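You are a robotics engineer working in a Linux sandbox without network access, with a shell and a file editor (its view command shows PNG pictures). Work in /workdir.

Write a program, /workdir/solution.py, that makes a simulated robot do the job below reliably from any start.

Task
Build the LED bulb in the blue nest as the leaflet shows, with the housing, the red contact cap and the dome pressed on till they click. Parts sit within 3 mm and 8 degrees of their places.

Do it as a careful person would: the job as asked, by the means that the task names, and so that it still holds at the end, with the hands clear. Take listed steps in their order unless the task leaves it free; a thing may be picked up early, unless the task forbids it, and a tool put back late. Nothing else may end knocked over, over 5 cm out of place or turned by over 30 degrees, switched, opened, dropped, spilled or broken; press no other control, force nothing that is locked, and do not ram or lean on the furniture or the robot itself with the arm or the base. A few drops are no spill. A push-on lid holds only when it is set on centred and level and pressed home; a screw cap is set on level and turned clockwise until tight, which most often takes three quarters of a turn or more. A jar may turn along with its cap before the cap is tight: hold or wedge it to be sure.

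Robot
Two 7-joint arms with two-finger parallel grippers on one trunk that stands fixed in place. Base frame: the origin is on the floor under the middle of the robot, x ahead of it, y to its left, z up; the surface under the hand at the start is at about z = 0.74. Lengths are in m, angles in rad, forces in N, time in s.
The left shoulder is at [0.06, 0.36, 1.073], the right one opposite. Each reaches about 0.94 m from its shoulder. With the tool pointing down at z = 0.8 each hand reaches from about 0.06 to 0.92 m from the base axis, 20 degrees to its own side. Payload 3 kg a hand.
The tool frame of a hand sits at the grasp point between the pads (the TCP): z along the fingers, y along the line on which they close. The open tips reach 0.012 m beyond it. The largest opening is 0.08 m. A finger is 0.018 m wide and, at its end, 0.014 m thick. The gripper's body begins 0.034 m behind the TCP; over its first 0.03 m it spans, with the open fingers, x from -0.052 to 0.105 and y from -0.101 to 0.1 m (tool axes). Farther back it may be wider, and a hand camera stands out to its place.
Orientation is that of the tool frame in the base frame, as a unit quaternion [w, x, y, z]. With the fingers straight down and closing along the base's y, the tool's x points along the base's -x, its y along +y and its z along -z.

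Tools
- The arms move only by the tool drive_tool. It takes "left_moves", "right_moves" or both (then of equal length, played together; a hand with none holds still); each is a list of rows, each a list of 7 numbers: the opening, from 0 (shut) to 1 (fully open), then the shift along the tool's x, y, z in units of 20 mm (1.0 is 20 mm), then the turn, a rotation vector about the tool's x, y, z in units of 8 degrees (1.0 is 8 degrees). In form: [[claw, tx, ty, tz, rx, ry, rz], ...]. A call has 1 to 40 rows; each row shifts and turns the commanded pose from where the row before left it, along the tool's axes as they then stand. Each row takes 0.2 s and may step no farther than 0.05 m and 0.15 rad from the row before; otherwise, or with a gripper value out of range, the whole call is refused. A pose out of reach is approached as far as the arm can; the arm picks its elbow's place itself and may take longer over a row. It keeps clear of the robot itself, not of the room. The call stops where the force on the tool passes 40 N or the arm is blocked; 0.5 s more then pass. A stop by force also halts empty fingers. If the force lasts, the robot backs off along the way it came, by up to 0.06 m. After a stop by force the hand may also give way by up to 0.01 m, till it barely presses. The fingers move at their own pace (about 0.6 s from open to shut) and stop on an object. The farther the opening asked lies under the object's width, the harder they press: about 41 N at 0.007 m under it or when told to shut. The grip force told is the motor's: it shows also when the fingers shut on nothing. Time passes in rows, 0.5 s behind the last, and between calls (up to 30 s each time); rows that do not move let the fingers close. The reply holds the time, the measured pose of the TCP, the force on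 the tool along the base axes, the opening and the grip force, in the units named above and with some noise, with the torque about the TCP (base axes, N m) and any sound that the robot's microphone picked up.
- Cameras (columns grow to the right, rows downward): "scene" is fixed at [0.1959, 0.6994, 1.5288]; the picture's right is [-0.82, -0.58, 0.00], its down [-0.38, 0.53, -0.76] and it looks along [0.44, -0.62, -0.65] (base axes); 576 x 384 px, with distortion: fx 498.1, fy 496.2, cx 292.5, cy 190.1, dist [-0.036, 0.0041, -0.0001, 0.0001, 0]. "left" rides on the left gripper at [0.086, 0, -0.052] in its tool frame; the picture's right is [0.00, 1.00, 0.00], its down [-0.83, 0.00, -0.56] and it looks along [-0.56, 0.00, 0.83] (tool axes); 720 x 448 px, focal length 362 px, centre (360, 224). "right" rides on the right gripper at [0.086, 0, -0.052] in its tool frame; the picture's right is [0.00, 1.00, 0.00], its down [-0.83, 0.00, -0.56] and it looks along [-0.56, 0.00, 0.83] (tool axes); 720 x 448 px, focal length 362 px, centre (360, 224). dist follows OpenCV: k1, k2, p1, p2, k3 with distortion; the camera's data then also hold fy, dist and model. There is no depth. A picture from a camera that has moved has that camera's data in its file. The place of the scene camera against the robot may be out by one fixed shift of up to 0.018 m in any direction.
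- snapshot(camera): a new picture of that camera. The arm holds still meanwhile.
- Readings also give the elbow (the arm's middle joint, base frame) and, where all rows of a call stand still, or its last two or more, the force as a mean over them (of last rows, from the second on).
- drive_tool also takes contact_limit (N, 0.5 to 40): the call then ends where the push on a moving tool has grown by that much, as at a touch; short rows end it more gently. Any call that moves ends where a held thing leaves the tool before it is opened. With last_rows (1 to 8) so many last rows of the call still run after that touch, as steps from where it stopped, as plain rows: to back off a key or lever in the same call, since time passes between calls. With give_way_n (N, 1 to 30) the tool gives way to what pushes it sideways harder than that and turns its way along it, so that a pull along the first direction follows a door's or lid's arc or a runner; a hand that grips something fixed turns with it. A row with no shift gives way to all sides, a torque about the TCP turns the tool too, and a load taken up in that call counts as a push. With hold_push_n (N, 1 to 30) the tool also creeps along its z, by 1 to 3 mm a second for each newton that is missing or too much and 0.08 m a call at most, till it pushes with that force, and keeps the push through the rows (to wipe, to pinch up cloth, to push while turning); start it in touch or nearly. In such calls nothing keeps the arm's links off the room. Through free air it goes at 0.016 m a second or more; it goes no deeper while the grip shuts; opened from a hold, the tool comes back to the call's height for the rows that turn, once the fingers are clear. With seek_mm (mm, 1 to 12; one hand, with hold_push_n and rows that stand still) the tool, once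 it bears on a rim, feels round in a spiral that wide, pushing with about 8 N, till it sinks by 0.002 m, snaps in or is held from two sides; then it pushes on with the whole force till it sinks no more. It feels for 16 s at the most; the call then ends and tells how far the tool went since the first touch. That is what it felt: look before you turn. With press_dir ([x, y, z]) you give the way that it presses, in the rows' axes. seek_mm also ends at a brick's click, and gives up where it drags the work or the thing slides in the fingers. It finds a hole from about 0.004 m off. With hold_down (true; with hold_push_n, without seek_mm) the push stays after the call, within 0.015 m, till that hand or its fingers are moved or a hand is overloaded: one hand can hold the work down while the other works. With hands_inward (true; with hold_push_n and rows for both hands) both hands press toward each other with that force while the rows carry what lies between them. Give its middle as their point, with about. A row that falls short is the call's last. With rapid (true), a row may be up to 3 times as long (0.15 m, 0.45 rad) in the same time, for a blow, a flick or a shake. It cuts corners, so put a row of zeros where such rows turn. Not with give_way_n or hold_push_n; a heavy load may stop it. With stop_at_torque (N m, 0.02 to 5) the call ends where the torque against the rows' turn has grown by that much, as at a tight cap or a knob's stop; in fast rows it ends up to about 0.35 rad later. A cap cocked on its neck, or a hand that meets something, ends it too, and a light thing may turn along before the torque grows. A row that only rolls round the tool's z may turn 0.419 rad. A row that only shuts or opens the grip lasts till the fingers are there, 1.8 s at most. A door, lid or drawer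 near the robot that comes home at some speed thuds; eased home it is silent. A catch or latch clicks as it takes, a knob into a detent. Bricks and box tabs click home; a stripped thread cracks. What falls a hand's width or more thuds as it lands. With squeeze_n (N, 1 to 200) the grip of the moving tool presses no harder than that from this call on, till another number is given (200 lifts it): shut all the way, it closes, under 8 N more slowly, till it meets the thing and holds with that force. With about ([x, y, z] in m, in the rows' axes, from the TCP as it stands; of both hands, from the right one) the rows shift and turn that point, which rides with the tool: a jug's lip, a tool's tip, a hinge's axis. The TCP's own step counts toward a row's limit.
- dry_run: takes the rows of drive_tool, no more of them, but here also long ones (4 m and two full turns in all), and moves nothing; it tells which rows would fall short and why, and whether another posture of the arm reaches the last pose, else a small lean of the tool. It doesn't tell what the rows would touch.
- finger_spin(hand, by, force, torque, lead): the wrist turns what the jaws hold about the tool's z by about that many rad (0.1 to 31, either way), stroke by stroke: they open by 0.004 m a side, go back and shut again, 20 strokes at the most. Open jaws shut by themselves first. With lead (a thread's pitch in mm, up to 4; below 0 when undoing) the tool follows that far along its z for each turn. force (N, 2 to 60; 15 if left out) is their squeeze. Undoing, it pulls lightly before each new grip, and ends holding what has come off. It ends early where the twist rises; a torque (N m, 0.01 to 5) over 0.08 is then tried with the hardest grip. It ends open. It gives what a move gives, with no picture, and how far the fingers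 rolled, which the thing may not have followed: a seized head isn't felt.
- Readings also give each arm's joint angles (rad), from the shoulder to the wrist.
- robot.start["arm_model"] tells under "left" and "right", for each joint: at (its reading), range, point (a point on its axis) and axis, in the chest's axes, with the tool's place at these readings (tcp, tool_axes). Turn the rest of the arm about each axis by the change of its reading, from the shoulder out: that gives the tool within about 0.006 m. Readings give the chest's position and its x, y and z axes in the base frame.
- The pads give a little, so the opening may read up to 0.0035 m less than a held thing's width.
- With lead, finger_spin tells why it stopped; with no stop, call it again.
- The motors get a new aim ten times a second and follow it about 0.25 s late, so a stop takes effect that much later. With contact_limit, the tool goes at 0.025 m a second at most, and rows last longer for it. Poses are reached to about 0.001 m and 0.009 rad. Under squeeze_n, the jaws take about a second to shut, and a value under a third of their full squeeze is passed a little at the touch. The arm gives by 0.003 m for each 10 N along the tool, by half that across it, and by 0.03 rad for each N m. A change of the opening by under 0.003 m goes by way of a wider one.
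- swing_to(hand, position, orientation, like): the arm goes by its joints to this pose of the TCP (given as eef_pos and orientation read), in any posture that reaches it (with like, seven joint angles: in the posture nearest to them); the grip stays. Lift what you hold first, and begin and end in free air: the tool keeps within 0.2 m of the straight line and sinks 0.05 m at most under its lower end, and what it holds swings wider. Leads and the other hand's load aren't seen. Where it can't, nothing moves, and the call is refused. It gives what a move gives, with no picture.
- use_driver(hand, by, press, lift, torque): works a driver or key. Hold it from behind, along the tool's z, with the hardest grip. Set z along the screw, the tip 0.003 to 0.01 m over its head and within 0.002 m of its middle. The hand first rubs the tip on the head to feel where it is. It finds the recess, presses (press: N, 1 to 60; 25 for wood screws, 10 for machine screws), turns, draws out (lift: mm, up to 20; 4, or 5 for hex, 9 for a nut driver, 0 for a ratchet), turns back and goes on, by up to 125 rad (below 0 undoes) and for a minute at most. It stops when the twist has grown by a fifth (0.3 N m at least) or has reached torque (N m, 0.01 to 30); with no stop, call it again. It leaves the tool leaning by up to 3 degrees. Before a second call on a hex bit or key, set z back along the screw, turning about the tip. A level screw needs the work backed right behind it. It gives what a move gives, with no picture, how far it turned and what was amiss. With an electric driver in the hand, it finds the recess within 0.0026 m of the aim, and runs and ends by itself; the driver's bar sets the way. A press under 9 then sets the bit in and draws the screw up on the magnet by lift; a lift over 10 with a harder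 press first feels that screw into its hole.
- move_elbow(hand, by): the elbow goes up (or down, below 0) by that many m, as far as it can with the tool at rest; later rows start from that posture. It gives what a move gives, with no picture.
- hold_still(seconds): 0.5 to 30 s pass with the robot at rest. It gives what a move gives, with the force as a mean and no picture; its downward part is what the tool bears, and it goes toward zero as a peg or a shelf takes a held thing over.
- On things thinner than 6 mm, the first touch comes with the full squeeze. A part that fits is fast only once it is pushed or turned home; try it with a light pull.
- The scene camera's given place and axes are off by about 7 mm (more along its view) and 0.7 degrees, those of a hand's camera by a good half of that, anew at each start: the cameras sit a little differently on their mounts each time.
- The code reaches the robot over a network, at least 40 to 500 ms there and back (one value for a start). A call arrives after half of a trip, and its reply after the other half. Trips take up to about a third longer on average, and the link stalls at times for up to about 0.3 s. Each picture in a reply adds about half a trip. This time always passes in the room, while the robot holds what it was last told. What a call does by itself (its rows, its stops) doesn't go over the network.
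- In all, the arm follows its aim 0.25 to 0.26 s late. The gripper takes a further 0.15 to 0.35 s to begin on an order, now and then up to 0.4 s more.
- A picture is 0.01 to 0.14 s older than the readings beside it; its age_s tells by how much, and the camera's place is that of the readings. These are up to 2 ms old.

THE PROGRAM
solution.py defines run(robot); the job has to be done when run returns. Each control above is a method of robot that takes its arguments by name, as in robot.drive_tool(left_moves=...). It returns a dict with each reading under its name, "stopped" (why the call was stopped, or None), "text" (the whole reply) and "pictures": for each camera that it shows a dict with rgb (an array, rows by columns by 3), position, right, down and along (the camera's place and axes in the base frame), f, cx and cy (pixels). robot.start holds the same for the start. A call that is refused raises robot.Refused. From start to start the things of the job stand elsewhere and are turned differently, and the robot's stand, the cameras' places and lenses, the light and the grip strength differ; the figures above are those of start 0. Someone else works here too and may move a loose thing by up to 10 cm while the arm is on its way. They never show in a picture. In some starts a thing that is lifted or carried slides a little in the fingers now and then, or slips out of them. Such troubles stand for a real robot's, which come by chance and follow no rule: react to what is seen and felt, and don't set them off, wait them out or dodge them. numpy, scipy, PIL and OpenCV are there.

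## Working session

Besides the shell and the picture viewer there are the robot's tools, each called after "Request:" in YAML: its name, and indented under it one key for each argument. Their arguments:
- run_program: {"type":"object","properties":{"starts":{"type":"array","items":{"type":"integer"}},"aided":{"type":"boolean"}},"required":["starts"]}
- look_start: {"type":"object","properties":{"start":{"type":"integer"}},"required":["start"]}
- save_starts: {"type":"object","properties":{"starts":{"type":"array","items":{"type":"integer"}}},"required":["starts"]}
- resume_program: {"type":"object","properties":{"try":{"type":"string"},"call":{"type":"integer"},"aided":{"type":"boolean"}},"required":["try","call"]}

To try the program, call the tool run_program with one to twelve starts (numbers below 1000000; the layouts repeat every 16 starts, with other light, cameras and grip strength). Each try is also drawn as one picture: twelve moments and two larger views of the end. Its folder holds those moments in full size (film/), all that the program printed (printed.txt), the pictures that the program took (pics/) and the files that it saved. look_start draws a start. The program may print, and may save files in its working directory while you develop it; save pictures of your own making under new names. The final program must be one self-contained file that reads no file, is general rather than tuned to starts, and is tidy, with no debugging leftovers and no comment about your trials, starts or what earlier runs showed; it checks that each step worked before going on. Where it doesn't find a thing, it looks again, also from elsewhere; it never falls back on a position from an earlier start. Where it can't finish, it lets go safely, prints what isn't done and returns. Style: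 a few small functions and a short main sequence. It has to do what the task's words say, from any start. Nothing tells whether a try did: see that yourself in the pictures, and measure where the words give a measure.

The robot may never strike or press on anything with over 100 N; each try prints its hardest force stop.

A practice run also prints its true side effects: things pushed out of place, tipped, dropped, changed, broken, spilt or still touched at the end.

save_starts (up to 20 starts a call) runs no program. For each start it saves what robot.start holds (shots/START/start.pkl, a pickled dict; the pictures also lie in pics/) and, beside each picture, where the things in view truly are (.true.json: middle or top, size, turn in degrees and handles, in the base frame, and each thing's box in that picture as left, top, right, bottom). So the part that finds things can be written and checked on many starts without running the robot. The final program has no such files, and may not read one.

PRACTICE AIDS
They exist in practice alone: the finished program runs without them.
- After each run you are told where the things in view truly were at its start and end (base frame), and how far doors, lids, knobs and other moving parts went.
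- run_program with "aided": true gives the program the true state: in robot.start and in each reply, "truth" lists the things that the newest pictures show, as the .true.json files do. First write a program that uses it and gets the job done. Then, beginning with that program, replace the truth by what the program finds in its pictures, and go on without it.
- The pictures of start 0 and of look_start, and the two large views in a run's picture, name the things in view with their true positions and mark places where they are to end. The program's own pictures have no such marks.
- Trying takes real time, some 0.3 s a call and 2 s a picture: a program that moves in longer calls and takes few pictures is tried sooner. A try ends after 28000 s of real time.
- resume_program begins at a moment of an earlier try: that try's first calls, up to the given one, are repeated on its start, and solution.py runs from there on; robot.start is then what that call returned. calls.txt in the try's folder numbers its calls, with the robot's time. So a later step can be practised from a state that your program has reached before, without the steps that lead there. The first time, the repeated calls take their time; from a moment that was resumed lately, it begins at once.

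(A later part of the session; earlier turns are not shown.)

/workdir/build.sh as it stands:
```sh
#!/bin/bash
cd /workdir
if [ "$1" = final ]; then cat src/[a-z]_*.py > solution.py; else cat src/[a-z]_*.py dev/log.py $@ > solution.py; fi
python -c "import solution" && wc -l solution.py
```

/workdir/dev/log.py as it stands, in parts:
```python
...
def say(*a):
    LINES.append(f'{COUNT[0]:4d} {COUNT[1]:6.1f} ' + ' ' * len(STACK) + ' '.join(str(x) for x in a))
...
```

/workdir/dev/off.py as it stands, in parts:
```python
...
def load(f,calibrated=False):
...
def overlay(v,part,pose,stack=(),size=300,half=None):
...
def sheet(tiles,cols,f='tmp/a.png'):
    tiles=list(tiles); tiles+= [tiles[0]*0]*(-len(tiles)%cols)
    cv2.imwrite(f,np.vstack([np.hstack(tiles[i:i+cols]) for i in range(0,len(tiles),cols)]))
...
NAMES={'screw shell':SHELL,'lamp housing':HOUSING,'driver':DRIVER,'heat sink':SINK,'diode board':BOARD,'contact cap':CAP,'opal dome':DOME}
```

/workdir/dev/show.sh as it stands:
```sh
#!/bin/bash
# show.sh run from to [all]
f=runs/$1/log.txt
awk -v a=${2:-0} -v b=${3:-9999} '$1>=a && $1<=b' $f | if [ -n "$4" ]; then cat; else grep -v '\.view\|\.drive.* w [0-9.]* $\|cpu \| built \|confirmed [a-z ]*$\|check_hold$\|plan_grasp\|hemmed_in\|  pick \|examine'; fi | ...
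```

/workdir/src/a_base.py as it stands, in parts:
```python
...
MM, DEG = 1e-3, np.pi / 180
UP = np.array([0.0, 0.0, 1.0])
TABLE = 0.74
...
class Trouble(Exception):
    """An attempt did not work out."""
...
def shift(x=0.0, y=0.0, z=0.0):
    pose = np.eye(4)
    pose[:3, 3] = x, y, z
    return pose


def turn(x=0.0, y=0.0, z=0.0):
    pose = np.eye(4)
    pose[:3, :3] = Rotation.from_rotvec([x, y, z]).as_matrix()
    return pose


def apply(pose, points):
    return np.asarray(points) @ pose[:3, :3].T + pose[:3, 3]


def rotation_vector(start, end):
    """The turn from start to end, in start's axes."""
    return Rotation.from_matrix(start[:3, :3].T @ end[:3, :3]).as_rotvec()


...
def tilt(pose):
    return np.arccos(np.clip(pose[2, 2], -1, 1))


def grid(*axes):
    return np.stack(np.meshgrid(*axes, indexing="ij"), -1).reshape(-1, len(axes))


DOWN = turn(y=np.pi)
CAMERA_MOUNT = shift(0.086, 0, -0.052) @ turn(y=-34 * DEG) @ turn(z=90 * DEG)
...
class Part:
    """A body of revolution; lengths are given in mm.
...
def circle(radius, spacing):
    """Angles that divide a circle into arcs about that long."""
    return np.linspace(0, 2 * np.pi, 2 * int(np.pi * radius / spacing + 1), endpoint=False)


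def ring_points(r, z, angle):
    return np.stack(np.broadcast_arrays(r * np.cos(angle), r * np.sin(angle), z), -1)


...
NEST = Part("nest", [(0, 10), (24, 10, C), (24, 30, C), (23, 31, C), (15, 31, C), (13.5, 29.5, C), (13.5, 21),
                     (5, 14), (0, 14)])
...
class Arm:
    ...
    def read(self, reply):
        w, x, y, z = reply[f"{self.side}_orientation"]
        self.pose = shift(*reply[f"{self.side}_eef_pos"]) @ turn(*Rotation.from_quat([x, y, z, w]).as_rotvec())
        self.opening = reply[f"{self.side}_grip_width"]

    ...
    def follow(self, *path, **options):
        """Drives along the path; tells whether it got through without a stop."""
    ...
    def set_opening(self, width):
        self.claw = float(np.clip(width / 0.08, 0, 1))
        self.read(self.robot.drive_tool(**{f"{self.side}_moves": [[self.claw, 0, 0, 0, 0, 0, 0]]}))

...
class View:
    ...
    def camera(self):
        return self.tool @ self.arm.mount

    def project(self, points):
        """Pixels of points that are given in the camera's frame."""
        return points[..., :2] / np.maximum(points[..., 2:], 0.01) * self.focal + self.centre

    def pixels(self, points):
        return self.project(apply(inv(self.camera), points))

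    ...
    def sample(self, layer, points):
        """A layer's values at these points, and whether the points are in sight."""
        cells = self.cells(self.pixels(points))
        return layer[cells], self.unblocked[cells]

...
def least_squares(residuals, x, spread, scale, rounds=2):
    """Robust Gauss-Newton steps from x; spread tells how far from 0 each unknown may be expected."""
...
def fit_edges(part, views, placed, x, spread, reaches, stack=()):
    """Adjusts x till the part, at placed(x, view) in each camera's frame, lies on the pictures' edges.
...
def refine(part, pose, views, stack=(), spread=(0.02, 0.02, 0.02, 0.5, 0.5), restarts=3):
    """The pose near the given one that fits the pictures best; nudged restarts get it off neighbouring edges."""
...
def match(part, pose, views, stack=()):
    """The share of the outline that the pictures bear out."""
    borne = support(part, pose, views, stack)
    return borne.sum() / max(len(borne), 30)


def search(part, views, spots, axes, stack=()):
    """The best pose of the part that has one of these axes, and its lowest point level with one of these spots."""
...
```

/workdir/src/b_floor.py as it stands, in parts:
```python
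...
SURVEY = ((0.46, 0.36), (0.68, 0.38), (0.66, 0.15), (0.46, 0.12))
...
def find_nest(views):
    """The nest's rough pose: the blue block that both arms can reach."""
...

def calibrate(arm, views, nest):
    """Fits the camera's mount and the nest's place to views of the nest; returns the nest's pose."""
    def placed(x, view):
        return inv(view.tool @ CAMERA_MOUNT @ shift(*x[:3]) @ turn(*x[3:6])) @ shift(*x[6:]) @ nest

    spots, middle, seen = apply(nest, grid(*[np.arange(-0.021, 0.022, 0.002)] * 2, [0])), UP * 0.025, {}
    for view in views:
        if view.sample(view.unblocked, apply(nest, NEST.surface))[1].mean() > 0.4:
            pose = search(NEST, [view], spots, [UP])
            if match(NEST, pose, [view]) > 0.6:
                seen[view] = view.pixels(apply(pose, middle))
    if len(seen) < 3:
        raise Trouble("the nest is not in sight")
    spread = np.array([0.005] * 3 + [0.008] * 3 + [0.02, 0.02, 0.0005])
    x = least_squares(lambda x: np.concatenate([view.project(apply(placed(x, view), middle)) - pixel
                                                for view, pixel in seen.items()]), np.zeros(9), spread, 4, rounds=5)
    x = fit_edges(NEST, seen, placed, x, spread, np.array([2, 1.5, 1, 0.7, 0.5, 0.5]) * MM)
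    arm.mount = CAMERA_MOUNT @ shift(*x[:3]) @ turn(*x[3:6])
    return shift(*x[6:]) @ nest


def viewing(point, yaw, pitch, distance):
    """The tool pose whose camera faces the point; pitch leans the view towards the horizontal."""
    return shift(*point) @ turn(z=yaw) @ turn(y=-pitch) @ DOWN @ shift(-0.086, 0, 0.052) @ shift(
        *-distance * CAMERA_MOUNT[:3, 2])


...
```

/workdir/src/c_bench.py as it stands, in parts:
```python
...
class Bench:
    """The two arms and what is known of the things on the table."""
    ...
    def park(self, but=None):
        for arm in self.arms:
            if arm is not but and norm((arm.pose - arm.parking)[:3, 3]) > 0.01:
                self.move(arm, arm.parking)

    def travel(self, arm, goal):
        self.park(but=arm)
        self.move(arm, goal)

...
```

```bash
cd /workdir && cat > dev/e1.py <<'EOF'
def dev_run(robot):
    np.set_printoptions(precision=2, suppress=True)
    b=Bench(robot); L,R=b.arms
    def J(a,t=''):
        r=robot.hold_still(seconds=0.5); say('J',t,np.array(r[a.side+'_joint angles']),np.array(r[a.side+'_elbow']))
    b.park(); J(L,'park')
    for k in range(7):
        try:
            o=0.03*(k%3)
            for x,y in SURVEY:
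                b.travel(L,viewing((x-o,y+o,1.10),0,-20*DEG,0))
                if k==0: J(L)
            b.park()
        except Trouble as e: say(e)
        J(L,'loop %d'%k)
    for a in (L,R):
        q=Rotation.from_matrix(a.parking[:3,:3]).as_quat()
        r=robot.swing_to(hand=a.side,position=a.parking[:3,3].tolist(),orientation=[q[3],*q[:3]],like=[0,-.3,0,2.4,0,.8,.5*a.sign]); a.read(r); a.aim=a.pose; say(r['text'][:150]); J(a,'swing')
    R.set_opening(0)
    for x,y in ((.45,-.3),(.7,-.45)):
        b.travel(R,shift(x,y,.76)@DOWN); R.follow((shift(x,y,.748)@DOWN,.0004),contact_limit=2)
        r=robot.hold_still(seconds=1); say('touch',np.array(r['right_eef_pos'])*1e3,r['right_force'])
        R.follow((shift(x,y,.749)@DOWN,.0004)); r=robot.hold_still(seconds=1); say('press',np.array(r['right_eef_pos'])*1e3,r['right_force'])
        R.follow((shift(x,y,.80)@DOWN,.004))
EOF
./build.sh dev/e1.py
```

```text
1129 solution.py
```

Request:
run_program:
  starts: [12]
  aided: true

```text
start 12: the program ran to its end; ended at 166 s after 66 calls; force stops 0; side effects: none; picture: runs/015_start12/film.png
truly, at the start (base frame, m): screw shell middle [0.661, -0.116, 0.753], turned -13.0 degrees; driver middle [0.626, -0.068, 0.774], turned -53.0 degrees; heat sink middle [0.847, -0.023, 0.748], turned 66.0 degrees; diode board middle [0.802, -0.293, 0.759], turned -72.0 degrees; lamp housing middle [0.597, 0.23, 0.764], turned -158.0 degrees; contact cap middle [0.745, -0.004, 0.755], turned -62.0 degrees; opal dome middle [0.631, -0.179, 0.761], turned 92.0 degrees; drilled parts holder middle [0.74, 0.16, 0.749], turned -90.0 degrees
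truly, at the end (base frame, m): screw shell middle [0.661, -0.116, 0.753], turned -13.0 degrees; driver middle [0.626, -0.068, 0.774], turned -53.0 degrees; heat sink middle [0.847, -0.023, 0.748], turned 66.0 degrees; diode board middle [0.802, -0.293, 0.759], turned -72.0 degrees; lamp housing middle [0.597, 0.23, 0.764], turned -158.0 degrees; contact cap middle [0.745, -0.004, 0.755], turned -62.0 degrees; opal dome middle [0.631, -0.179, 0.761], turned 92.0 degrees; pegged parts holder middle [0.811, -0.321, 0.75], turned -72.0 degrees
```

```bash
cd /workdir && dev/show.sh 015_start12
```

```text
3 J park [0.14 -0.69 -0.27 2.84 -0. 0.77 -0.69] [-0.07 0.4 1.36]
5 J [0.07 0.01 -0.06 2.15 -0. 1.34 -0.] [0.15 0.36 1.39]
7 J [0.01 0.76 -0.07 1.01 0.03 1.71 -0.05] [0.34 0.36 1.24]
9 J [0.26 0.83 0.03 0.9 0.07 1.75 0.28] [0.34 0.28 1.23]
11 J [0.35 0.15 0.09 1.96 0.13 1.34 0.39] [0.18 0.31 1.37]
13 J loop 0 [0.21 -0.7 -0.35 2.84 -0.08 0.77 -0.64] [-0.08 0.42 1.36]
19 J loop 1 [0.28 -0.71 -0.41 2.83 -0.14 0.78 -0.59] [-0.07 0.43 1.36]
25 J loop 2 [0.33 -0.73 -0.47 2.83 -0.2 0.79 -0.55] [-0.08 0.45 1.36]
31 J loop 3 [0.4 -0.76 -0.54 2.83 -0.29 0.8 -0.48] [-0.08 0.46 1.35]
37 J loop 4 [0.47 -0.79 -0.61 2.82 -0.37 0.82 -0.42] [-0.08 0.48 1.35]
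43 J loop 5 [0.53 -0.82 -0.68 2.81 -0.44 0.84 -0.37] [-0.08 0.5 1.33]
49 J loop 6 [0.61 -0.88 -0.76 2.81 -0.54 0.88 -0.28] [-0.08 0.52 1.32]
50 .swing l 0 {'hand': 'left', 'position': [0.42, 0.38, 1.04], 'orientation': [np.float64(0.1244850420368846), np.float64(0.29813321970381484), np.float64(0.9455577700244291), np.float64(-0.
50 clock: 124.2
51 J swing [0.65 -0.9 -0.8 2.8 -0.58 0.89 -0.27] [-0.07 0.53 1.31]
52 .swing r 0 {'hand': 'right', 'position': [0.42, -0.38, 1.04], 'orientation': [np.float64(0.1244850420368846), np.float64(-0.29813321970381484), np.float64(0.9455577700244291), np.float64(
52 clock: 127.2
53 J swing [-0.19 -0.67 0.07 2.83 0.31 0.8 -0.93] [-0.07 -0.33 1.37]
56 . r 30 {2} [449.5 -299.8 752.4] F [0.8 -0.5 1.3] w 0.0 stopped in row 20 TOUCH
57 touch [449.5 -299.8 752.4] [0.6, -0.4, 0.2]
59 press [449.5 -299.8 752.4] [-4.7, -1.1, 8.2]
62 . r 29 {2} [700.8 -450.3 752.2] F [-0.1 -0.4 0.] w 0.0 stopped in row 18 TOUCH
63 touch [700.8 -450.4 752.2] [0.0, 0.0, -0.5]
65 press [700.3 -450.3 752.2] [0.3, -0.2, 5.2]
```

```bash
cd /workdir && cat > dev/t7.py <<'EOF'
from off import *
tiles=[]
for run in ('014_start12',):
    arms,V=load(f'runs/{run}/views.pkl')
    S=pickle.load(open(f'runs/{run}/states.pkl','rb')); st=S[1]; nest=st['built']['nest']
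    for A,a in zip(arms.values(),st['arms']): A.mount=a['mount']
    for side in ('right','left'):
        for i,v in enumerate(V[:14]):
            if v.arm.side==side and v.sample(v.unblocked, apply(nest, NEST.surface))[1].mean() > 0.1:
                print(i,side,v.tool[:3,3]*1e3,round(tilt(v.tool@DOWN)/DEG),v.pixels(nest[:3,3]),round(v.sample(v.unblocked, apply(nest, NEST.surface))[1].mean(),2),round(match(NEST,nest,[v]),2))
                tiles.append(overlay(v,NEST,nest,size=250))
sheet(tiles,5)
EOF
python dev/t7.py; grep -h ' nest \[' runs/01[34]*/log.txt
```

```text
5 right [ 742.4 -379.8 1020.3] 20 [692.14 191.29] 0.61 0.87
6 right [ 722.1 -151.3 1022.9] 20 [457.93 210.67] 1.0 0.88
7 right [ 522.7 -120.5 1020.8] 20 [418.89 382.88] 1.0 0.87
8 right [675.6   6.3 855.4] 0 [173.53 112.44] 1.0 0.4
9 right [667.1 -83.  855.1] 12 [356.92 244.35] 1.0 0.89
10 right [ 739.4 -134.5  855.1] 0 [535.63 116.09] 1.0 0.86
0 left [ 523.4  360.7 1021.3] 20 [ 14.13 379.19] 0.37 0.47
2 left [ 722.4  150.2 1021.1] 20 [172.84 214.72] 1.0 0.89
11 left [668.8 -96.5 856.2] 0 [537.59 130.67] 1.0 0.95
12 left [670.7  -7.6 854.7] 12 [368.44 250.01] 1.0 0.95
13 left [749.2  36.1 854.9] 0 [202.05 126.96] 1.0 0.94
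  52   77.2   nest [590.2 100.  740.5] [ 2.3  1.5 -7.4] [0.8 2.2 1.5]
  45   69.3   nest [640.1 149.9 740.7] [1.3 0.9 3.6] [-2.  -0.4 -2.4]
  45   85.0   nest [590.4  -0.  740.5] [  4.2   0.6 -10.9] [ -0.3  -1.5 -10.5]
  45   77.1   nest [640.6 -50.1 740.5] [ 4.  -1.1  2.6] [-3.8 -0.4 -3.6]
  45   84.1   nest [740.9 -49.2 740.2] [-3.2  0.3 -3.6] [1.8 1.3 8.4]
  45   78.0   nest [ 590.3 -100.5  740.3] [4.1 1.3 2.7] [-0.7  1.  -6.9]
  45   73.8   nest [640.2  49.9 740.7] [2.6 1.6 6.1] [-6.1 -2.6  0.1]
  45   69.8   nest [740.5  49.6 740.5] [-0.5  2.9 -0.5] [ 2.2 -2.7 -1.5]
  45   66.1   nest [640.3 100.  740.3] [-3.3 -3.3 -9.2] [-0.6  0.3  4.5]
```

View /workdir/tmp/a.png

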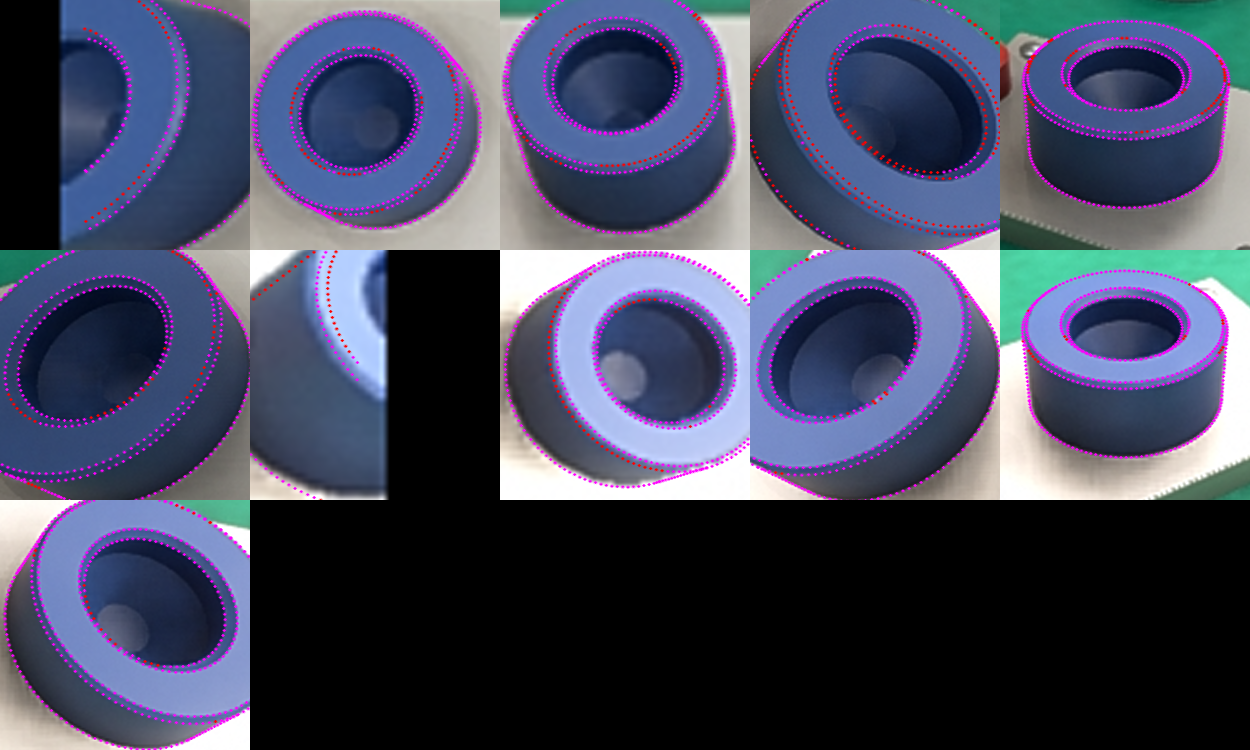

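```bash
cd /workdir && python - <<'EOF'
s=open('src/b_floor.py').read()
a=s.index('def calibrate(arm'); b=s.index('def viewing')
s=s[:a]+'''def calibrate(arm, views, nest):
    """Fits the camera's mount and the nest's place to views of the nest; returns the nest's pose."""
    def placed(x, view):
        return inv(view.tool @ CAMERA_MOUNT @ shift(*x[:3]) @ turn(*x[3:6])) @ shift(*x[6:]) @ nest

    near, middle, seen = np.arange(-0.021, 0.022, 0.002), UP * 0.025, {}
    for view in views:
        if view.sample(view.unblocked, apply(nest, NEST.surface))[1].mean() > 0.5:
            pose = search(NEST, [view], apply(nest, grid(near, near, [-0.008, -0.004, 0, 0.004, 0.008])), [UP])
            if match(NEST, pose, [view]) > 0.6:
                seen[view] = view.pixels(apply(pose, middle))
    spread = np.array([0.005] * 3 + [0.008] * 3 + [0.02, 0.02, 0.0005])
    if not all(view in seen for view in views[-3:]):
        raise Trouble("the nest is not clearly in sight")
    x = least_squares(lambda x: np.concatenate([view.project(apply(placed(x, view), middle)) - pixel
                                                for view, pixel in seen.items()]), np.zeros(9), spread, 4, rounds=5)
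    x = fit_edges(NEST, seen, placed, x, spread, np.array([2, 1.5, 1, 0.7, 0.5, 0.5]) * MM)
    arm.mount = CAMERA_MOUNT @ shift(*x[:3]) @ turn(*x[3:6])
    return shift(*x[6:]) @ nest


'''+s[b:]
open('src/b_floor.py','w').write(s)
EOF
cat > dev/t8.py <<'EOF'
from off import *
import os
OUT={}
for run in sys.argv[2:]:
    arms,V=load(f'runs/{run}/views.pkl')
    k=[i for i,v in enumerate(V) if 'calibrate' in v.tag][0]; S=V[k-8:k]
    nest=find_nest(S); t=time.process_time()
    for side,C in (('right',V[k:k+3]),('left',V[k+3:k+6])):
        try:
            own=[v for v in S if v.arm.side==side]+C
            n=calibrate(arms[side],own,nest); OUT[run,side]=arms[side].mount,n
            print(run,side,n[:3,3]*1e3,(inv(CAMERA_MOUNT)@arms[side].mount)[:3,3]*1e3,np.array([match(NEST,n,[v]) for v in C]),round(time.process_time()-t))
        except Trouble as e: print(run,side,e)
pickle.dump(OUT,open(f'tmp/cal_{sys.argv[1]}.pkl','wb'))
EOF
export OMP_NUM_THREADS=1 OPENBLAS_NUM_THREADS=1; python dev/t8.py a 013_start2 014_start0 014_start1 014_start3 014_start4 > tmp/o1 & python dev/t8.py b 014_start5 014_start10 014_start12 014_start14 > tmp/o2; wait; cat tmp/o1 tmp/o2
```

```text
013_start2 right [590.26 100.13 740.22] [0.84 2.19 1.5 ] [0.89 0.89 0.84] 5
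013_start2 left [590.16  99.8  740.87] [ 2.28  1.52 -7.39] [0.94 0.95 0.94] 13
014_start0 right [640.03 150.08 740.72] [-1.96 -0.41 -2.39] [0.87 0.88 0.87] 5
014_start0 left [640.26 149.66 740.66] [1.33 0.96 3.6 ] [0.91 0.82 0.91] 12
014_start1 right [590.5    0.29 740.2 ] [ -0.45  -1.51 -10.58] [0.79 0.78 0.77] 5
014_start1 left [590.12  -0.51 740.98] [  4.34   0.54 -11.  ] [0.94 0.92 0.94] 10
014_start3 right [640.3   50.09 740.5 ] [-6.07 -2.6   0.13] [0.84 0.86 0.81] 4
014_start3 left [640.17  49.66 740.89] [2.63 1.63 6.12] [0.94 0.92 0.95] 10
014_start4 right [740.7   49.26 740.58] [ 2.21 -2.75 -1.53] [0.92 0.85 0.87] 5
014_start4 left [740.25  49.89 740.48] [-0.53  2.88 -0.5 ] [0.95 0.95 0.96] 11
014_start5 right [640.46  99.98 740.41] [-0.6   0.26  4.5 ] [0.87 0.87 0.82] 4
014_start5 left [640.16 100.09 740.12] [-3.32 -3.34 -9.15] [0.95 0.94 0.95] 11
014_start10 right [640.31 -49.99 740.59] [-3.75 -0.37 -3.62] [0.9  0.86 0.88] 6
014_start10 left [640.91 -50.23 740.37] [ 3.98 -1.13  2.65] [0.93 0.92 0.94] 10
014_start12 right [740.3  -49.7  740.64] [1.23 1.4  8.11] [0.94 0.88 0.87] 6
014_start12 left [741.08 -49.28 739.99] [-3.24  0.34 -3.58] [0.95 0.96 0.94] 10
014_start14 right [ 590.28 -100.35  740.15] [-0.69  0.98 -6.93] [0.91 0.88 0.89] 7
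014_start14 left [ 590.34 -100.63  740.39] [4.13 1.28 2.74] [0.92 0.9  0.94] 12
```

```bash
cd /workdir && cat > dev/t9.py <<'EOF'
from off import *
CAL={**pickle.load(open('tmp/cal_a.pkl','rb')),**pickle.load(open('tmp/cal_b.pkl','rb'))}
BY={p.name:(n,p) for n,p in NAMES.items()}
E={}
for run in sorted({k[0] for k in CAL}):
    arms,V=load(f'runs/{run}/views.pkl')
    for s in arms: arms[s].mount=CAL[run,s][0]
    for v in V:
        last=v.tag.split('/')[-1]
        if last.startswith(('pick:','examine:')):
            n,p=BY[last.split(':')[1]]; t=[t for t in v.truth if t['name']==n]
            if not t or t[0]['tilt']>0: continue
            c=np.array(t[0]['centre']); lev=TABLE+min((0,.01,.015),key=lambda l:abs(TABLE+l+p.height/2-c[2]))
            if c[2]>.79: continue
            q0=shift(c[0],c[1],lev); q=refine(p,q0,[v],spread=(.02,.02,.02,1e-4,1e-4))
            e=(q-q0)[:3,3]; ray=apply(q,p.middle)-v.camera[:3,3]; ray/=-ray[2]
            h=ray[:2]/norm(ray[:2]); sl=e+ray*e[2]
            E.setdefault((p.name,last[:4]),[]).append([e[:2]@h*1e3,(e[1]*h[0]-e[0]*h[1])*1e3,e[2]*1e3,sl[:2]@h*1e3,norm(ray[:2]),match(p,q,[v])])
print('along side z | along after sliding to level | slope match')
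for k in sorted(E):
    a=np.array(E[k]); print(k,len(a),np.median(a,0),'sd',a.std(0)[:4],'minmatch',a[:,5].min().round(2))
EOF
python dev/t9.py
```

```text
along side z | along after sliding to level | slope match
('contact cap', 'exam') 19 [-0.1  -0.2   0.93  0.9   0.67  0.94] sd [0.66 0.3  0.88 0.35] minmatch 0.86
('contact cap', 'pick') 18 [-0.15 -0.1   1.38  1.19  0.96  0.92] sd [0.68 0.27 0.66 0.4 ] minmatch 0.8
('diode board', 'exam') 8 [ 0.   -0.17  0.76  0.52  0.68  0.85] sd [0.16 0.4  0.33 0.19] minmatch 0.83
('diode board', 'pick') 8 [ 0.16 -0.1   0.92  0.9   0.92  0.89] sd [0.31 0.41 0.25 0.37] minmatch 0.87
('dome', 'exam') 4 [ 0.3  -0.01  0.51  0.68  0.68  0.99] sd [0.31 0.42 0.19 0.22] minmatch 0.92
('dome', 'pick') 4 [0.4  0.   0.42 0.69 0.9  1.  ] sd [0.14 0.37 0.27 0.24] minmatch 1.0
('driver', 'exam') 10 [0.2  0.03 0.99 1.09 0.66 0.82] sd [0.44 0.43 0.86 0.44] minmatch 0.78
('driver', 'pick') 10 [0.34 0.05 0.97 1.14 0.8  0.81] sd [0.41 0.4  0.57 0.44] minmatch 0.76
('heat sink', 'exam') 14 [ 0.37 -0.21  0.54  1.03  0.7   0.9 ] sd [0.34 0.29 0.31 0.4 ] minmatch 0.87
('heat sink', 'pick') 12 [ 0.61 -0.19  0.66  1.29  0.96  0.92] sd [0.45 0.46 0.31 0.55] minmatch 0.89
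('housing', 'exam') 8 [ 0.27 -0.21  0.57  0.63  0.68  0.84] sd [0.42 0.4  0.39 0.57] minmatch 0.81
('housing', 'pick') 8 [ 0.51 -0.09  0.63  0.97  0.87  0.85] sd [0.45 0.5  0.31 0.65] minmatch 0.79
('screw shell', 'exam') 9 [-0.14  0.15  0.98  0.99  0.67  0.96] sd [0.4  0.5  0.42 0.46] minmatch 0.85
('screw shell', 'pick') 8 [ 0.14 -0.09  1.02  1.2   0.87  0.94] sd [0.34 0.46 0.39 0.49] minmatch 0.88
```

```bash
cd /workdir && cat > dev/t10.py <<'EOF'
from off import *
CAL={**pickle.load(open('tmp/cal_a.pkl','rb')),**pickle.load(open('tmp/cal_b.pkl','rb'))}
BY={p.name:(n,p) for n,p in NAMES.items()}
E={}; tiles={}
for run in sorted({k[0] for k in CAL}):
    arms,V=load(f'runs/{run}/views.pkl')
    for s in arms: arms[s].mount=CAL[run,s][0]
    for i,v in enumerate(V):
        if v.tag.endswith('check_hold'):
            n,p=BY[v.log['load']]; t=[t for t in v.truth if t['name']==n]
            if not t: print('no truth',run,n); continue
            t=t[0]; q0=v.tool@v.log['held']; q=refine(p,q0,[v],spread=(0.002, 3e-4, 0.005, 0.005, 0.2))
            R=v.tool[:3,:3]; c=np.array(t['centre'])
            e=(apply(q,p.middle)-c)@R*1e3; d=(q-q0)[:3,3]@R*1e3; rot=rotation_vector(q0,q)/DEG
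            row=[*e,*d,rot[1],match(p,q0,[v]),match(p,q,[v])]
            E.setdefault(p.name,[]).append(row)
            if abs(d[0])>1 or abs(d[2])>2 or abs(rot[1])>2.5 or t['tilt']>2: print(run,i,p.name,np.array(row),'tilt',round(tilt(q)/DEG),t['tilt'])
            tiles.setdefault(p.name,[]).append(overlay(v,p,q,size=260))
print('err middle xyz (tool) | foot change xyz | pitch change | match before after')
for k in E:
    a=np.array(E[k]); print(k,len(a),np.median(a,0),'sd',a.std(0)[:7])
sheet([t[j] for j in (0,2) for t in tiles.values()],5)
EOF
python dev/t10.py
```

```text
014_start1 74 heat sink [-0.7   0.01 -3.77  0.03  0.16 -0.27 -0.16  0.65  0.69] tilt 0 179
014_start1 75 heat sink [-0.86  0.54 -3.9   0.06  0.08 -0.28 -0.29  0.65  0.7 ] tilt 0 179
014_start1 76 heat sink [-0.81  0.3  -3.68  0.03  0.02 -0.26 -0.35  0.66  0.7 ] tilt 0 179
014_start12 72 screw shell [-0.12 -0.38 -0.91  1.27  0.44 -1.31  0.33  0.38  0.92] tilt 0 1
014_start12 73 screw shell [-0.45  0.66 -0.99  4.13  0.39 -2.68  0.78  0.53  0.92] tilt 1 1
014_start12 74 screw shell [-0.26 -0.07 -1.49  4.14  0.34 -2.68  0.78  0.5   0.92] tilt 1 1
014_start14 22 housing [-0.66 -0.66 -1.16 -0.43 -0.18  3.9  -0.14  0.16  0.78] tilt 0 0
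014_start14 40 driver [-1.23  0.05  0.53 -1.26  0.23  0.43  0.23  0.47  0.78] tilt 0 0
014_start3 72 heat sink [-0.77  0.31 -0.27 -1.18  0.07  0.43 -0.53  0.54  0.88] tilt 1 1
014_start4 52 heat sink [-1.12 -0.58 -0.04 -1.27 -0.82  0.72 -0.82  0.37  0.87] tilt 1 1
014_start4 57 diode board [-0.56 -0.89 -1.65 -0.75 -0.84  2.51 -1.74  0.24  0.88] tilt 2 2
014_start4 58 diode board [ 0.24 -1.22 -1.67 -1.48 -0.71  1.15  0.24  0.49  0.86] tilt 0 0
014_start4 59 diode board [-0.27 -1.41 -0.92 -1.45 -0.67  1.12  0.77  0.46  0.85] tilt 1 1
014_start4 80 dome [-1.02 -0.99 -0.25 -0.19 -0.82  0.09  3.32  0.19  0.92] tilt 3 2
err middle xyz (tool) | foot change xyz | pitch change | match before after
screw shell 14 [ 0.15 -0.09 -1.14  0.49 -0.12 -0.48  0.37  0.54  0.92] sd [0.35 0.38 0.5  1.32 0.28 0.87 0.27]
housing 8 [-0.69 -0.31 -1.   -0.47  0.05  0.02 -0.06  0.4   0.78] sd [0.22 0.3  0.41 0.42 0.2  1.4  0.12]
driver 14 [-1.   -0.13 -0.58 -0.56 -0.12  0.55  0.82  0.47  0.67] sd [0.78 0.24 1.04 0.49 0.23 0.45 0.4 ]
heat sink 10 [-0.79  0.18 -0.45 -0.12  0.04 -0.14 -0.21  0.65  0.87] sd [0.35 0.38 1.62 0.48 0.27 0.36 0.23]
diode board 10 [-0.2  -0.17 -1.1  -0.06 -0.12 -0.12 -0.23  0.67  0.85] sd [0.37 0.63 0.39 0.74 0.34 1.04 0.64]
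contact cap 7 [-0.32  0.1  -0.41 -0.49 -0.   -0.01  0.66  0.12  0.85] sd [0.34 0.11 0.34 0.36 0.08 0.83 0.52]
dome 6 [-0.68 -0.21 -0.34 -0.05 -0.05 -0.48  0.8   0.43  0.96] sd [0.31 0.49 0.42 0.15 0.31 0.57 1.06]
```

View /workdir/tmp/a.png

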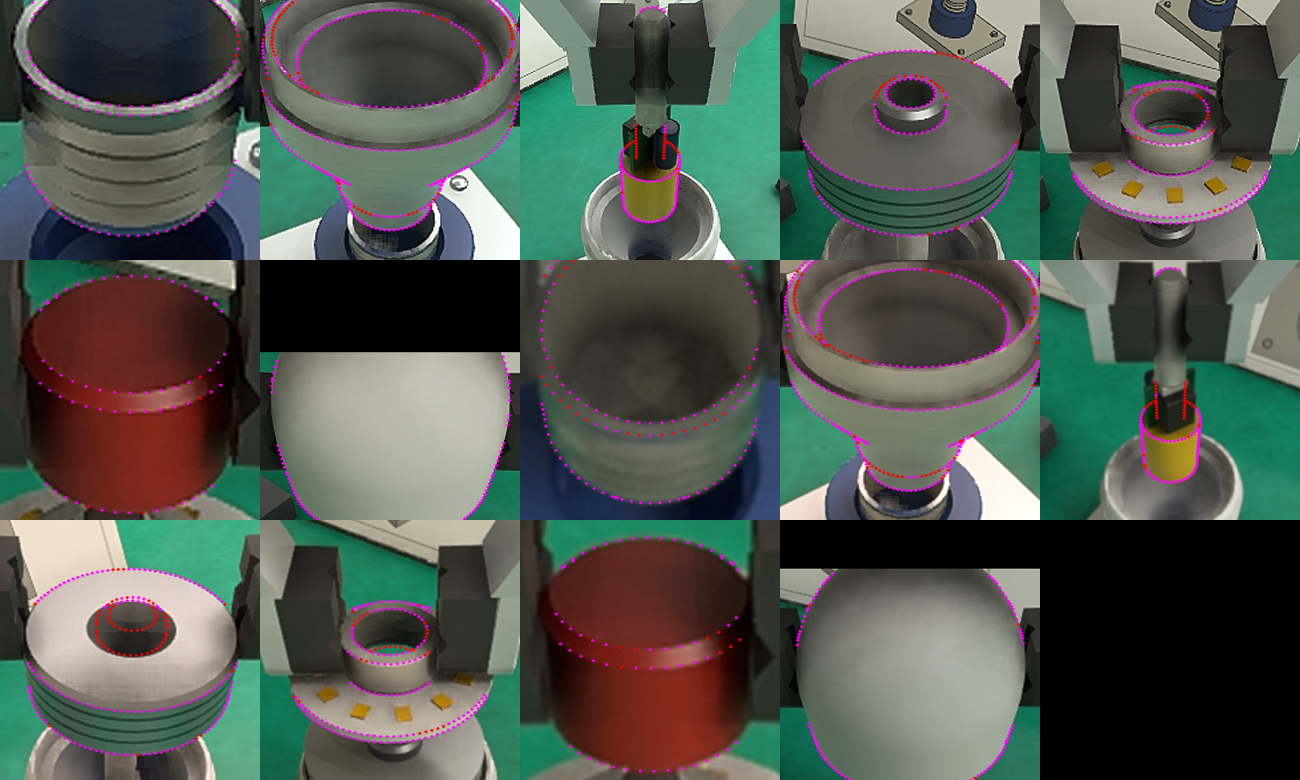

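```bash
cd /workdir && cat > dev/t11.py <<'EOF'
from off import *
def design(close,nestxy=(.74,.05),sign=-1):
    nest=shift(*nestxy,TABLE); bearing=np.arctan2(nestxy[1]-.36*sign,nestxy[0]-.06)
    tools=[viewing((x,y*sign,1.10),0,-20*DEG,0) for x,y in SURVEY]
    for yaw,pitch,back,aside,h in close:
        tools.append(nest@turn(z=bearing+yaw*DEG*sign)@shift(-back,aside*sign,h)@turn(y=-pitch*DEG)@DOWN)
    pts=np.vstack([ring_points(24,z,circle(24,4))*MM for z in (10,30)]+[ring_points(14,30,circle(14,4))*MM])
    def px(x,tool,d=np.zeros(6)):
        p=apply(inv(tool@shift(*d[:3])@turn(*d[3:])@CAMERA_MOUNT@shift(*x[:3])@turn(*x[3:6]))@shift(*x[6:])@nest,pts); return (p[:,:2]/p[:,2:]*362).ravel()
    spread=np.array([0.005]*3+[0.008]*3+[0.02,0.02,0.0005]); H=np.diag(4/spread**2); B=np.zeros((9,9))
    for t in tools:
        p=px(np.zeros(9),t); m=p.reshape(-1,2).mean(0)
        if abs(m[0])>340 or abs(m[1])>205: continue
        J=np.array([(px(1e-6*u,t)-p)/1e-6 for u in np.eye(9)]); w=np.ptp(p[::2])/100
        N=[(px(np.zeros(9),t,1e-6*u)-p)/1e-6*s for u,s in zip(np.eye(6),[1e-4]*3+[4e-4]*3)]
        c=(p.reshape(-1,2)-m); N+=[(c/norm(c,axis=1)[:,None]).ravel()*.25,np.tile([.2,0],len(pts)),np.tile([0,.2],len(pts))]
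        G=w*J@np.array(N).T; H+=w*J@J.T; B+=G@G.T
    C=inv(H)@(B+np.diag(16/spread**2))@inv(H)
    p=apply(inv(CAMERA_MOUNT),[0,0,.02]); K=np.array([apply(CAMERA_MOUNT@shift(*u[:3])@turn(*u[3:6]),p)-[0,0,.02] for u in np.eye(9)*1e-6])/1e-6
    s=np.sqrt(np.diag(C)); return 'nest',s[6:]*1e3,'hand',np.sqrt(np.diag(K.T@C@K))*1e3,'rot',s[3:6]/DEG
print(*design([(-45,0,-.03,-.08,.115),(0,12,.08,0,.115),(45,0,-.03,.08,.115)]))
print(*design([(-45,0,-.03,.08,.115),(0,12,.08,0,.115),(45,0,-.03,-.08,.115)]))
print(*design([(-60,0,0,0,.1),(0,12,.08,0,.115),(60,0,0,0,.1)]))
print(*design([(-80,0,0,0,.1),(0,12,.08,0,.115),(80,0,0,0,.1)]))
print(*design([(-80,0,-.02,0,.1),(0,20,.08,0,.1),(80,0,-.02,0,.1)]))
print(*design([(-80,0,0,0,.1),(0,15,.04,-.08,.1),(0,15,.04,.08,.1),(80,0,0,0,.1)]))
print(*design([(-80,0,-.02,0,.07),(0,15,.04,-.08,.1),(0,15,.04,.08,.1),(80,0,-.02,0,.07)]))
EOF
python dev/t11.py
```

```text
nest [0.28 0.24 0.45] hand [0.18 0.27 0.63] rot [0.06 0.06 0.07]
nest [0.26 0.18 0.45] hand [0.3 0.2 0.6] rot [0.07 0.08 0.06]
nest [0.11 0.12 0.45] hand [0.26 0.14 0.64] rot [0.06 0.06 0.06]
nest [0.1  0.1  0.45] hand [0.25 0.13 0.64] rot [0.07 0.06 0.06]
nest [0.09 0.1  0.42] hand [0.19 0.12 0.61] rot [0.06 0.06 0.06]
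nest [0.09 0.1  0.43] hand [0.16 0.12 0.45] rot [0.06 0.05 0.05]
nest [0.09 0.09 0.4 ] hand [0.13 0.09 0.42] rot [0.05 0.05 0.05]
```

```bash
cd /workdir && for r in 3 4 5 14; do echo == $r; dev/show.sh 014_start$r 46 9999 | grep -v 'age 0$' | grep -B3 -A1 TROUBLE | grep -v survey | cut -c1-150; done; cat > dev/t12.py <<'EOF'
from off import *
CAL={**pickle.load(open('tmp/cal_a.pkl','rb')),**pickle.load(open('tmp/cal_b.pkl','rb'))}
BY={p.name:(n,p) for n,p in NAMES.items()}
tiles=[]
for run in sorted({k[0] for k in CAL}):
    L=open(f'runs/{run}/log.txt').read().splitlines(); calls=[int(l.split()[0]) for l in L if 'TROUBLE' in l and 'not where' in l]
    if not calls: continue
    arms,V=load(f'runs/{run}/views.pkl')
    for s in arms: arms[s].mount=CAL[run,s][0]
    for c in calls[:1]:
        vs=[v for v in V if c-7<v.log['call']<=c and 'pick' in v.tag]; n,p=BY[vs[-1].tag.split(':')[-1]]
        for v in vs:
            t=[t for t in v.truth if t['name']==n]; 
            if not t: print(run,c,n,'not in view'); continue
            t=t[0]; print(run,c,n,t['centre'],t['tilt'])
            tiles.append(overlay(v,p,shift(*t['centre'])@shift(*-p.middle),size=250,half=80))
sheet(tiles,5)
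EOF
python dev/t12.py
```

```text
== 3
223 .dry left hand would fall short: row 3, 4, 5, 6, 7, 8, 9 (row 3: the arm would meet the other arm; short by 0.096 m and 0.209 rad; no clear postur
224 .dry left hand would fall short: row 2, 3, 4, 5, 6, 7, 8 (row 2: the arm would meet the other arm; short by 0.009 m and 0.017 rad; no clear postur
225 cost 1.0 right yaw 46 skew -0 roll -0 gap 8 direct True
228 TROUBLE the heat sink is not where it was seen
== 4
199 .dry left hand would fall short: row 3, 4, 5, 6, 7, 8, 9, 10 (row 3: the arm would meet the other arm; short by 0.059 m and 0.209 rad; another pos
200 .dry left hand would fall short: row 3, 4, 5, 6, 7, 8 (row 3: the arm would meet the other arm; short by 0.139 m and 0.244 rad; another posture of
201 cost 5.0 right yaw 39 skew 0 roll -0 gap 8 direct True
204 TROUBLE the heat sink is not where it was seen
--
306 . r 12 {6} [739.6 47.9 845.4] F [-0.9 0.8 0.4] w 18.2 stopped in row 10 TOUCH
313 . r 12 {6} [740.8 48.4 845.2] F [0. -0.2 0.7] w 18.2 stopped in row 8 TOUCH
318 . r 12 {6} [741. 49.3 845.2] F [-0.1 0.1 1.] w 18.2 stopped in row 11 TOUCH
319 TROUBLE the diode board does not go in
319 set_down
== 5
132 . l 13 {3} [462.4 70.5 760.2] F [0.5 -0.3 0.4] w 43.0 stopped in row 13 TOUCH
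159 fit heat sink
161 TROUBLE the left hand does not get through
162 TROUBLE the left hand does not get through
--
229 . r 12 {6} [640.5 101. 841.8] F [0. 0.3 0.6] w 18.4 stopped in row 11 TOUCH
231 check_stack diode board
237 fit contact cap
244 TROUBLE the contact cap is not where it was seen
== 14
113 . l 25 {6} [590.5 -99.8 836.] F [-0.2 -0.1 0.1] w 7.6 stopped in row 22 TOUCH
119 . l 25 {6} [589.8 -100.3 836.4] F [0.2 0.2 0.8] w 7.2 stopped in row 22 TOUCH
124 . l 25 {6} [589.4 -98.8 836.2] F [0.5 -0.8 1.6] w 7.2 stopped in row 23 TOUCH
125 TROUBLE the driver does not go in
125 set_down
014_start1 209 heat sink [0.5, 0.03, 0.748] 180
014_start1 209 heat sink [0.5, 0.03, 0.748] 180
014_start10 189 heat sink [0.616, -0.109, 0.755] 21
014_start10 189 heat sink [0.616, -0.109, 0.755] 21
014_start12 207 contact cap [0.745, -0.004, 0.755] 0
014_start12 207 contact cap [0.745, -0.004, 0.755] 0
014_start3 228 heat sink [0.444, 0.034, 0.748] 0
014_start4 204 heat sink [0.5, -0.001, 0.748] 0
014_start5 244 contact cap [0.596, 0.048, 0.749] 90
014_start5 244 contact cap [0.596, 0.048, 0.749] 90
```

View /workdir/tmp/a.png

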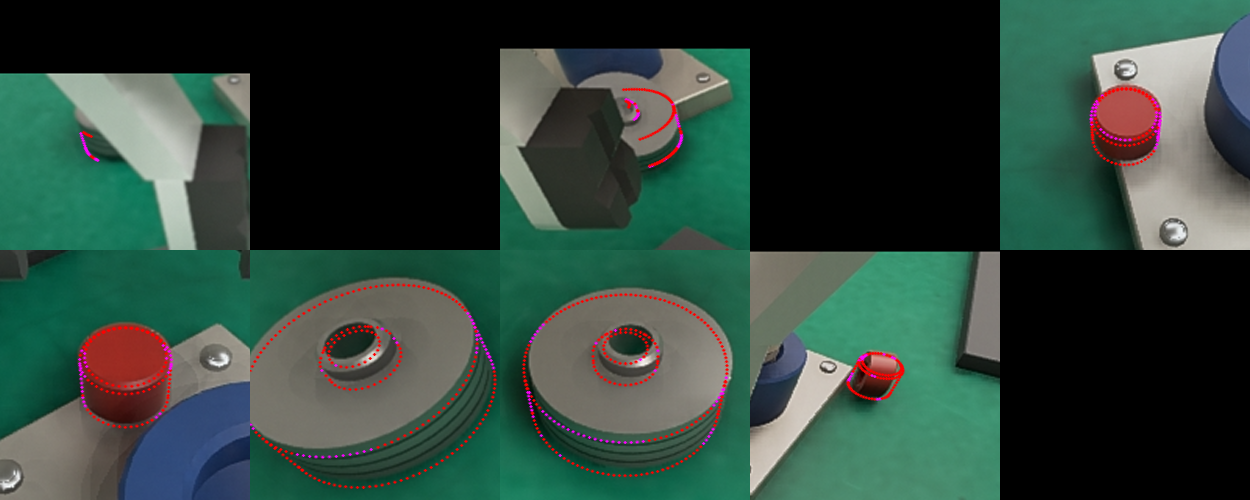

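```bash
cd /workdir && python - <<'EOF'
import re,glob
for f in sorted(glob.glob('runs/014*/log.txt')):
    for l in open(f):
        m=re.search(r'^ *(\d+) +[\d.]+  (\w[a-z ]+) at \[(.*?)\] tilt ([\d.]+) ERR \[(.*?)\] true tilt (\d+) age \d+$',l)
        if m:
            e=[float(x) for x in m[5].split()]
            if max(map(abs,e))>4 or abs(float(m[4])-int(m[6]))>12: print(f[5:-8],m[1],m[2],m[3],'tilt',m[4],'ERR',m[5],'tt',m[6])
EOF
dev/show.sh 014_start4 165 204 | grep -v '\.dry\|age 0$' | cut -c1-150;  dev/show.sh 014_start3 190 228 | grep -v '\.dry\|age 0$' | cut -c1-150; grep -c ' survey$' runs/014*/log.txt
```

```text
014_start1 203 heat sink  490.7 -174.   755.1 tilt 10.0 ERR   -9.3 -204.     7.1 tt 180
014_start1 235 heat sink 500.5  29.5 751.9 tilt 6.2 ERR  0.5 -0.5  3.9 tt 180
014_start1 267 heat sink 500.3  30.4 750.1 tilt 1.0 ERR 0.3 0.4 2.1 tt 180
014_start10 45 heat sink  593.2 -286.6  754.6 tilt 6.5 ERR  -22.8 -177.6   -0.4 tt 21
014_start10 45 diode board 945.6 309.6 781.8 tilt 81.6 ERR 351.6 597.6  22.8 tt 0
014_start10 151 heat sink  593.7 -286.6  755.1 tilt 7.6 ERR  -22.3 -177.6    0.1 tt 21
014_start10 151 diode board  837.7 -217.6  762.3 tilt 89.2 ERR 243.7  70.4   3.3 tt 0
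014_start10 215 heat sink  593.7 -286.7  754.7 tilt 6.6 ERR  -22.3 -177.7   -0.3 tt 21
014_start10 215 diode board  838.2 -217.7  762.3 tilt 88.9 ERR 244.2  70.3   3.3 tt 0
014_start12 174 heat sink  801.8 -291.8  755.  tilt 5.5 ERR  -45.2 -268.8    7.  tt 0
014_start5 159 contact cap 640.2 238.6 756.7 tilt 17.4 ERR  44.2 190.6   7.7 tt 90
014_start5 187 contact cap 640.2 238.7 757.4 tilt 23.2 ERR  44.2 190.7   8.4 tt 90
201 cost 5.0 right yaw 39 skew 0 roll -0 gap 8 direct True
204 TROUBLE the heat sink is not where it was seen
204 survey
213 fit heat sink
216 heat sink at [500.3 -0.9 748.5] tilt 0.0 ERR [1.3 0.1 0.5] tt 0 age 0 match [0.89]
225 cost 1.0 right yaw 46 skew -0 roll -0 gap 8 direct True
228 TROUBLE the heat sink is not where it was seen
228 survey
runs/014_start0/log.txt:3
runs/014_start1/log.txt:7
runs/014_start10/log.txt:8
runs/014_start12/log.txt:13
runs/014_start14/log.txt:2
runs/014_start3/log.txt:6
runs/014_start4/log.txt:4
runs/014_start5/log.txt:6
```

```bash
cd /workdir && cat > dev/t13.py <<'EOF'
from off import *
CAL={**pickle.load(open('tmp/cal_a.pkl','rb')),**pickle.load(open('tmp/cal_b.pkl','rb'))}
run='014_start1'; arms,V=load(f'runs/{run}/views.pkl')
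for s in arms: arms[s].mount=CAL[run,s][0]
vs=[v for v in V if 171<v.log['call']<=178]+[v for v in V if v.log['call']==275]
best=[]
for r in (8.5,9,9.5,10):
    P=Part('s',[(r,0,C),(21.2,0),(22,0.9,C),(22.1,13,C),(7,13,C),(7,15.6),(5.8,17),(4.7,17,C),(4.7,10),(r,10)])
    q=refine(P,shift(.5,.03,.757)@turn(x=np.pi),vs); print(r,match(P,q,vs),q[:3,3]*1e3); best.append((match(P,q,vs),P,q))
_,P,q=max(best,key=lambda e:e[0])
sheet([overlay(v,P,q,size=400) for v in vs],3)
EOF
python dev/t13.py
```

```text
8.5 0.8033195595829622 [500.23  29.44 757.79]
9 0.8250208678181667 [500.25  29.46 757.83]
9.5 0.7381016781490976 [500.33  29.4  757.59]
10 0.6699630601647386 [500.31  29.42 757.66]
```

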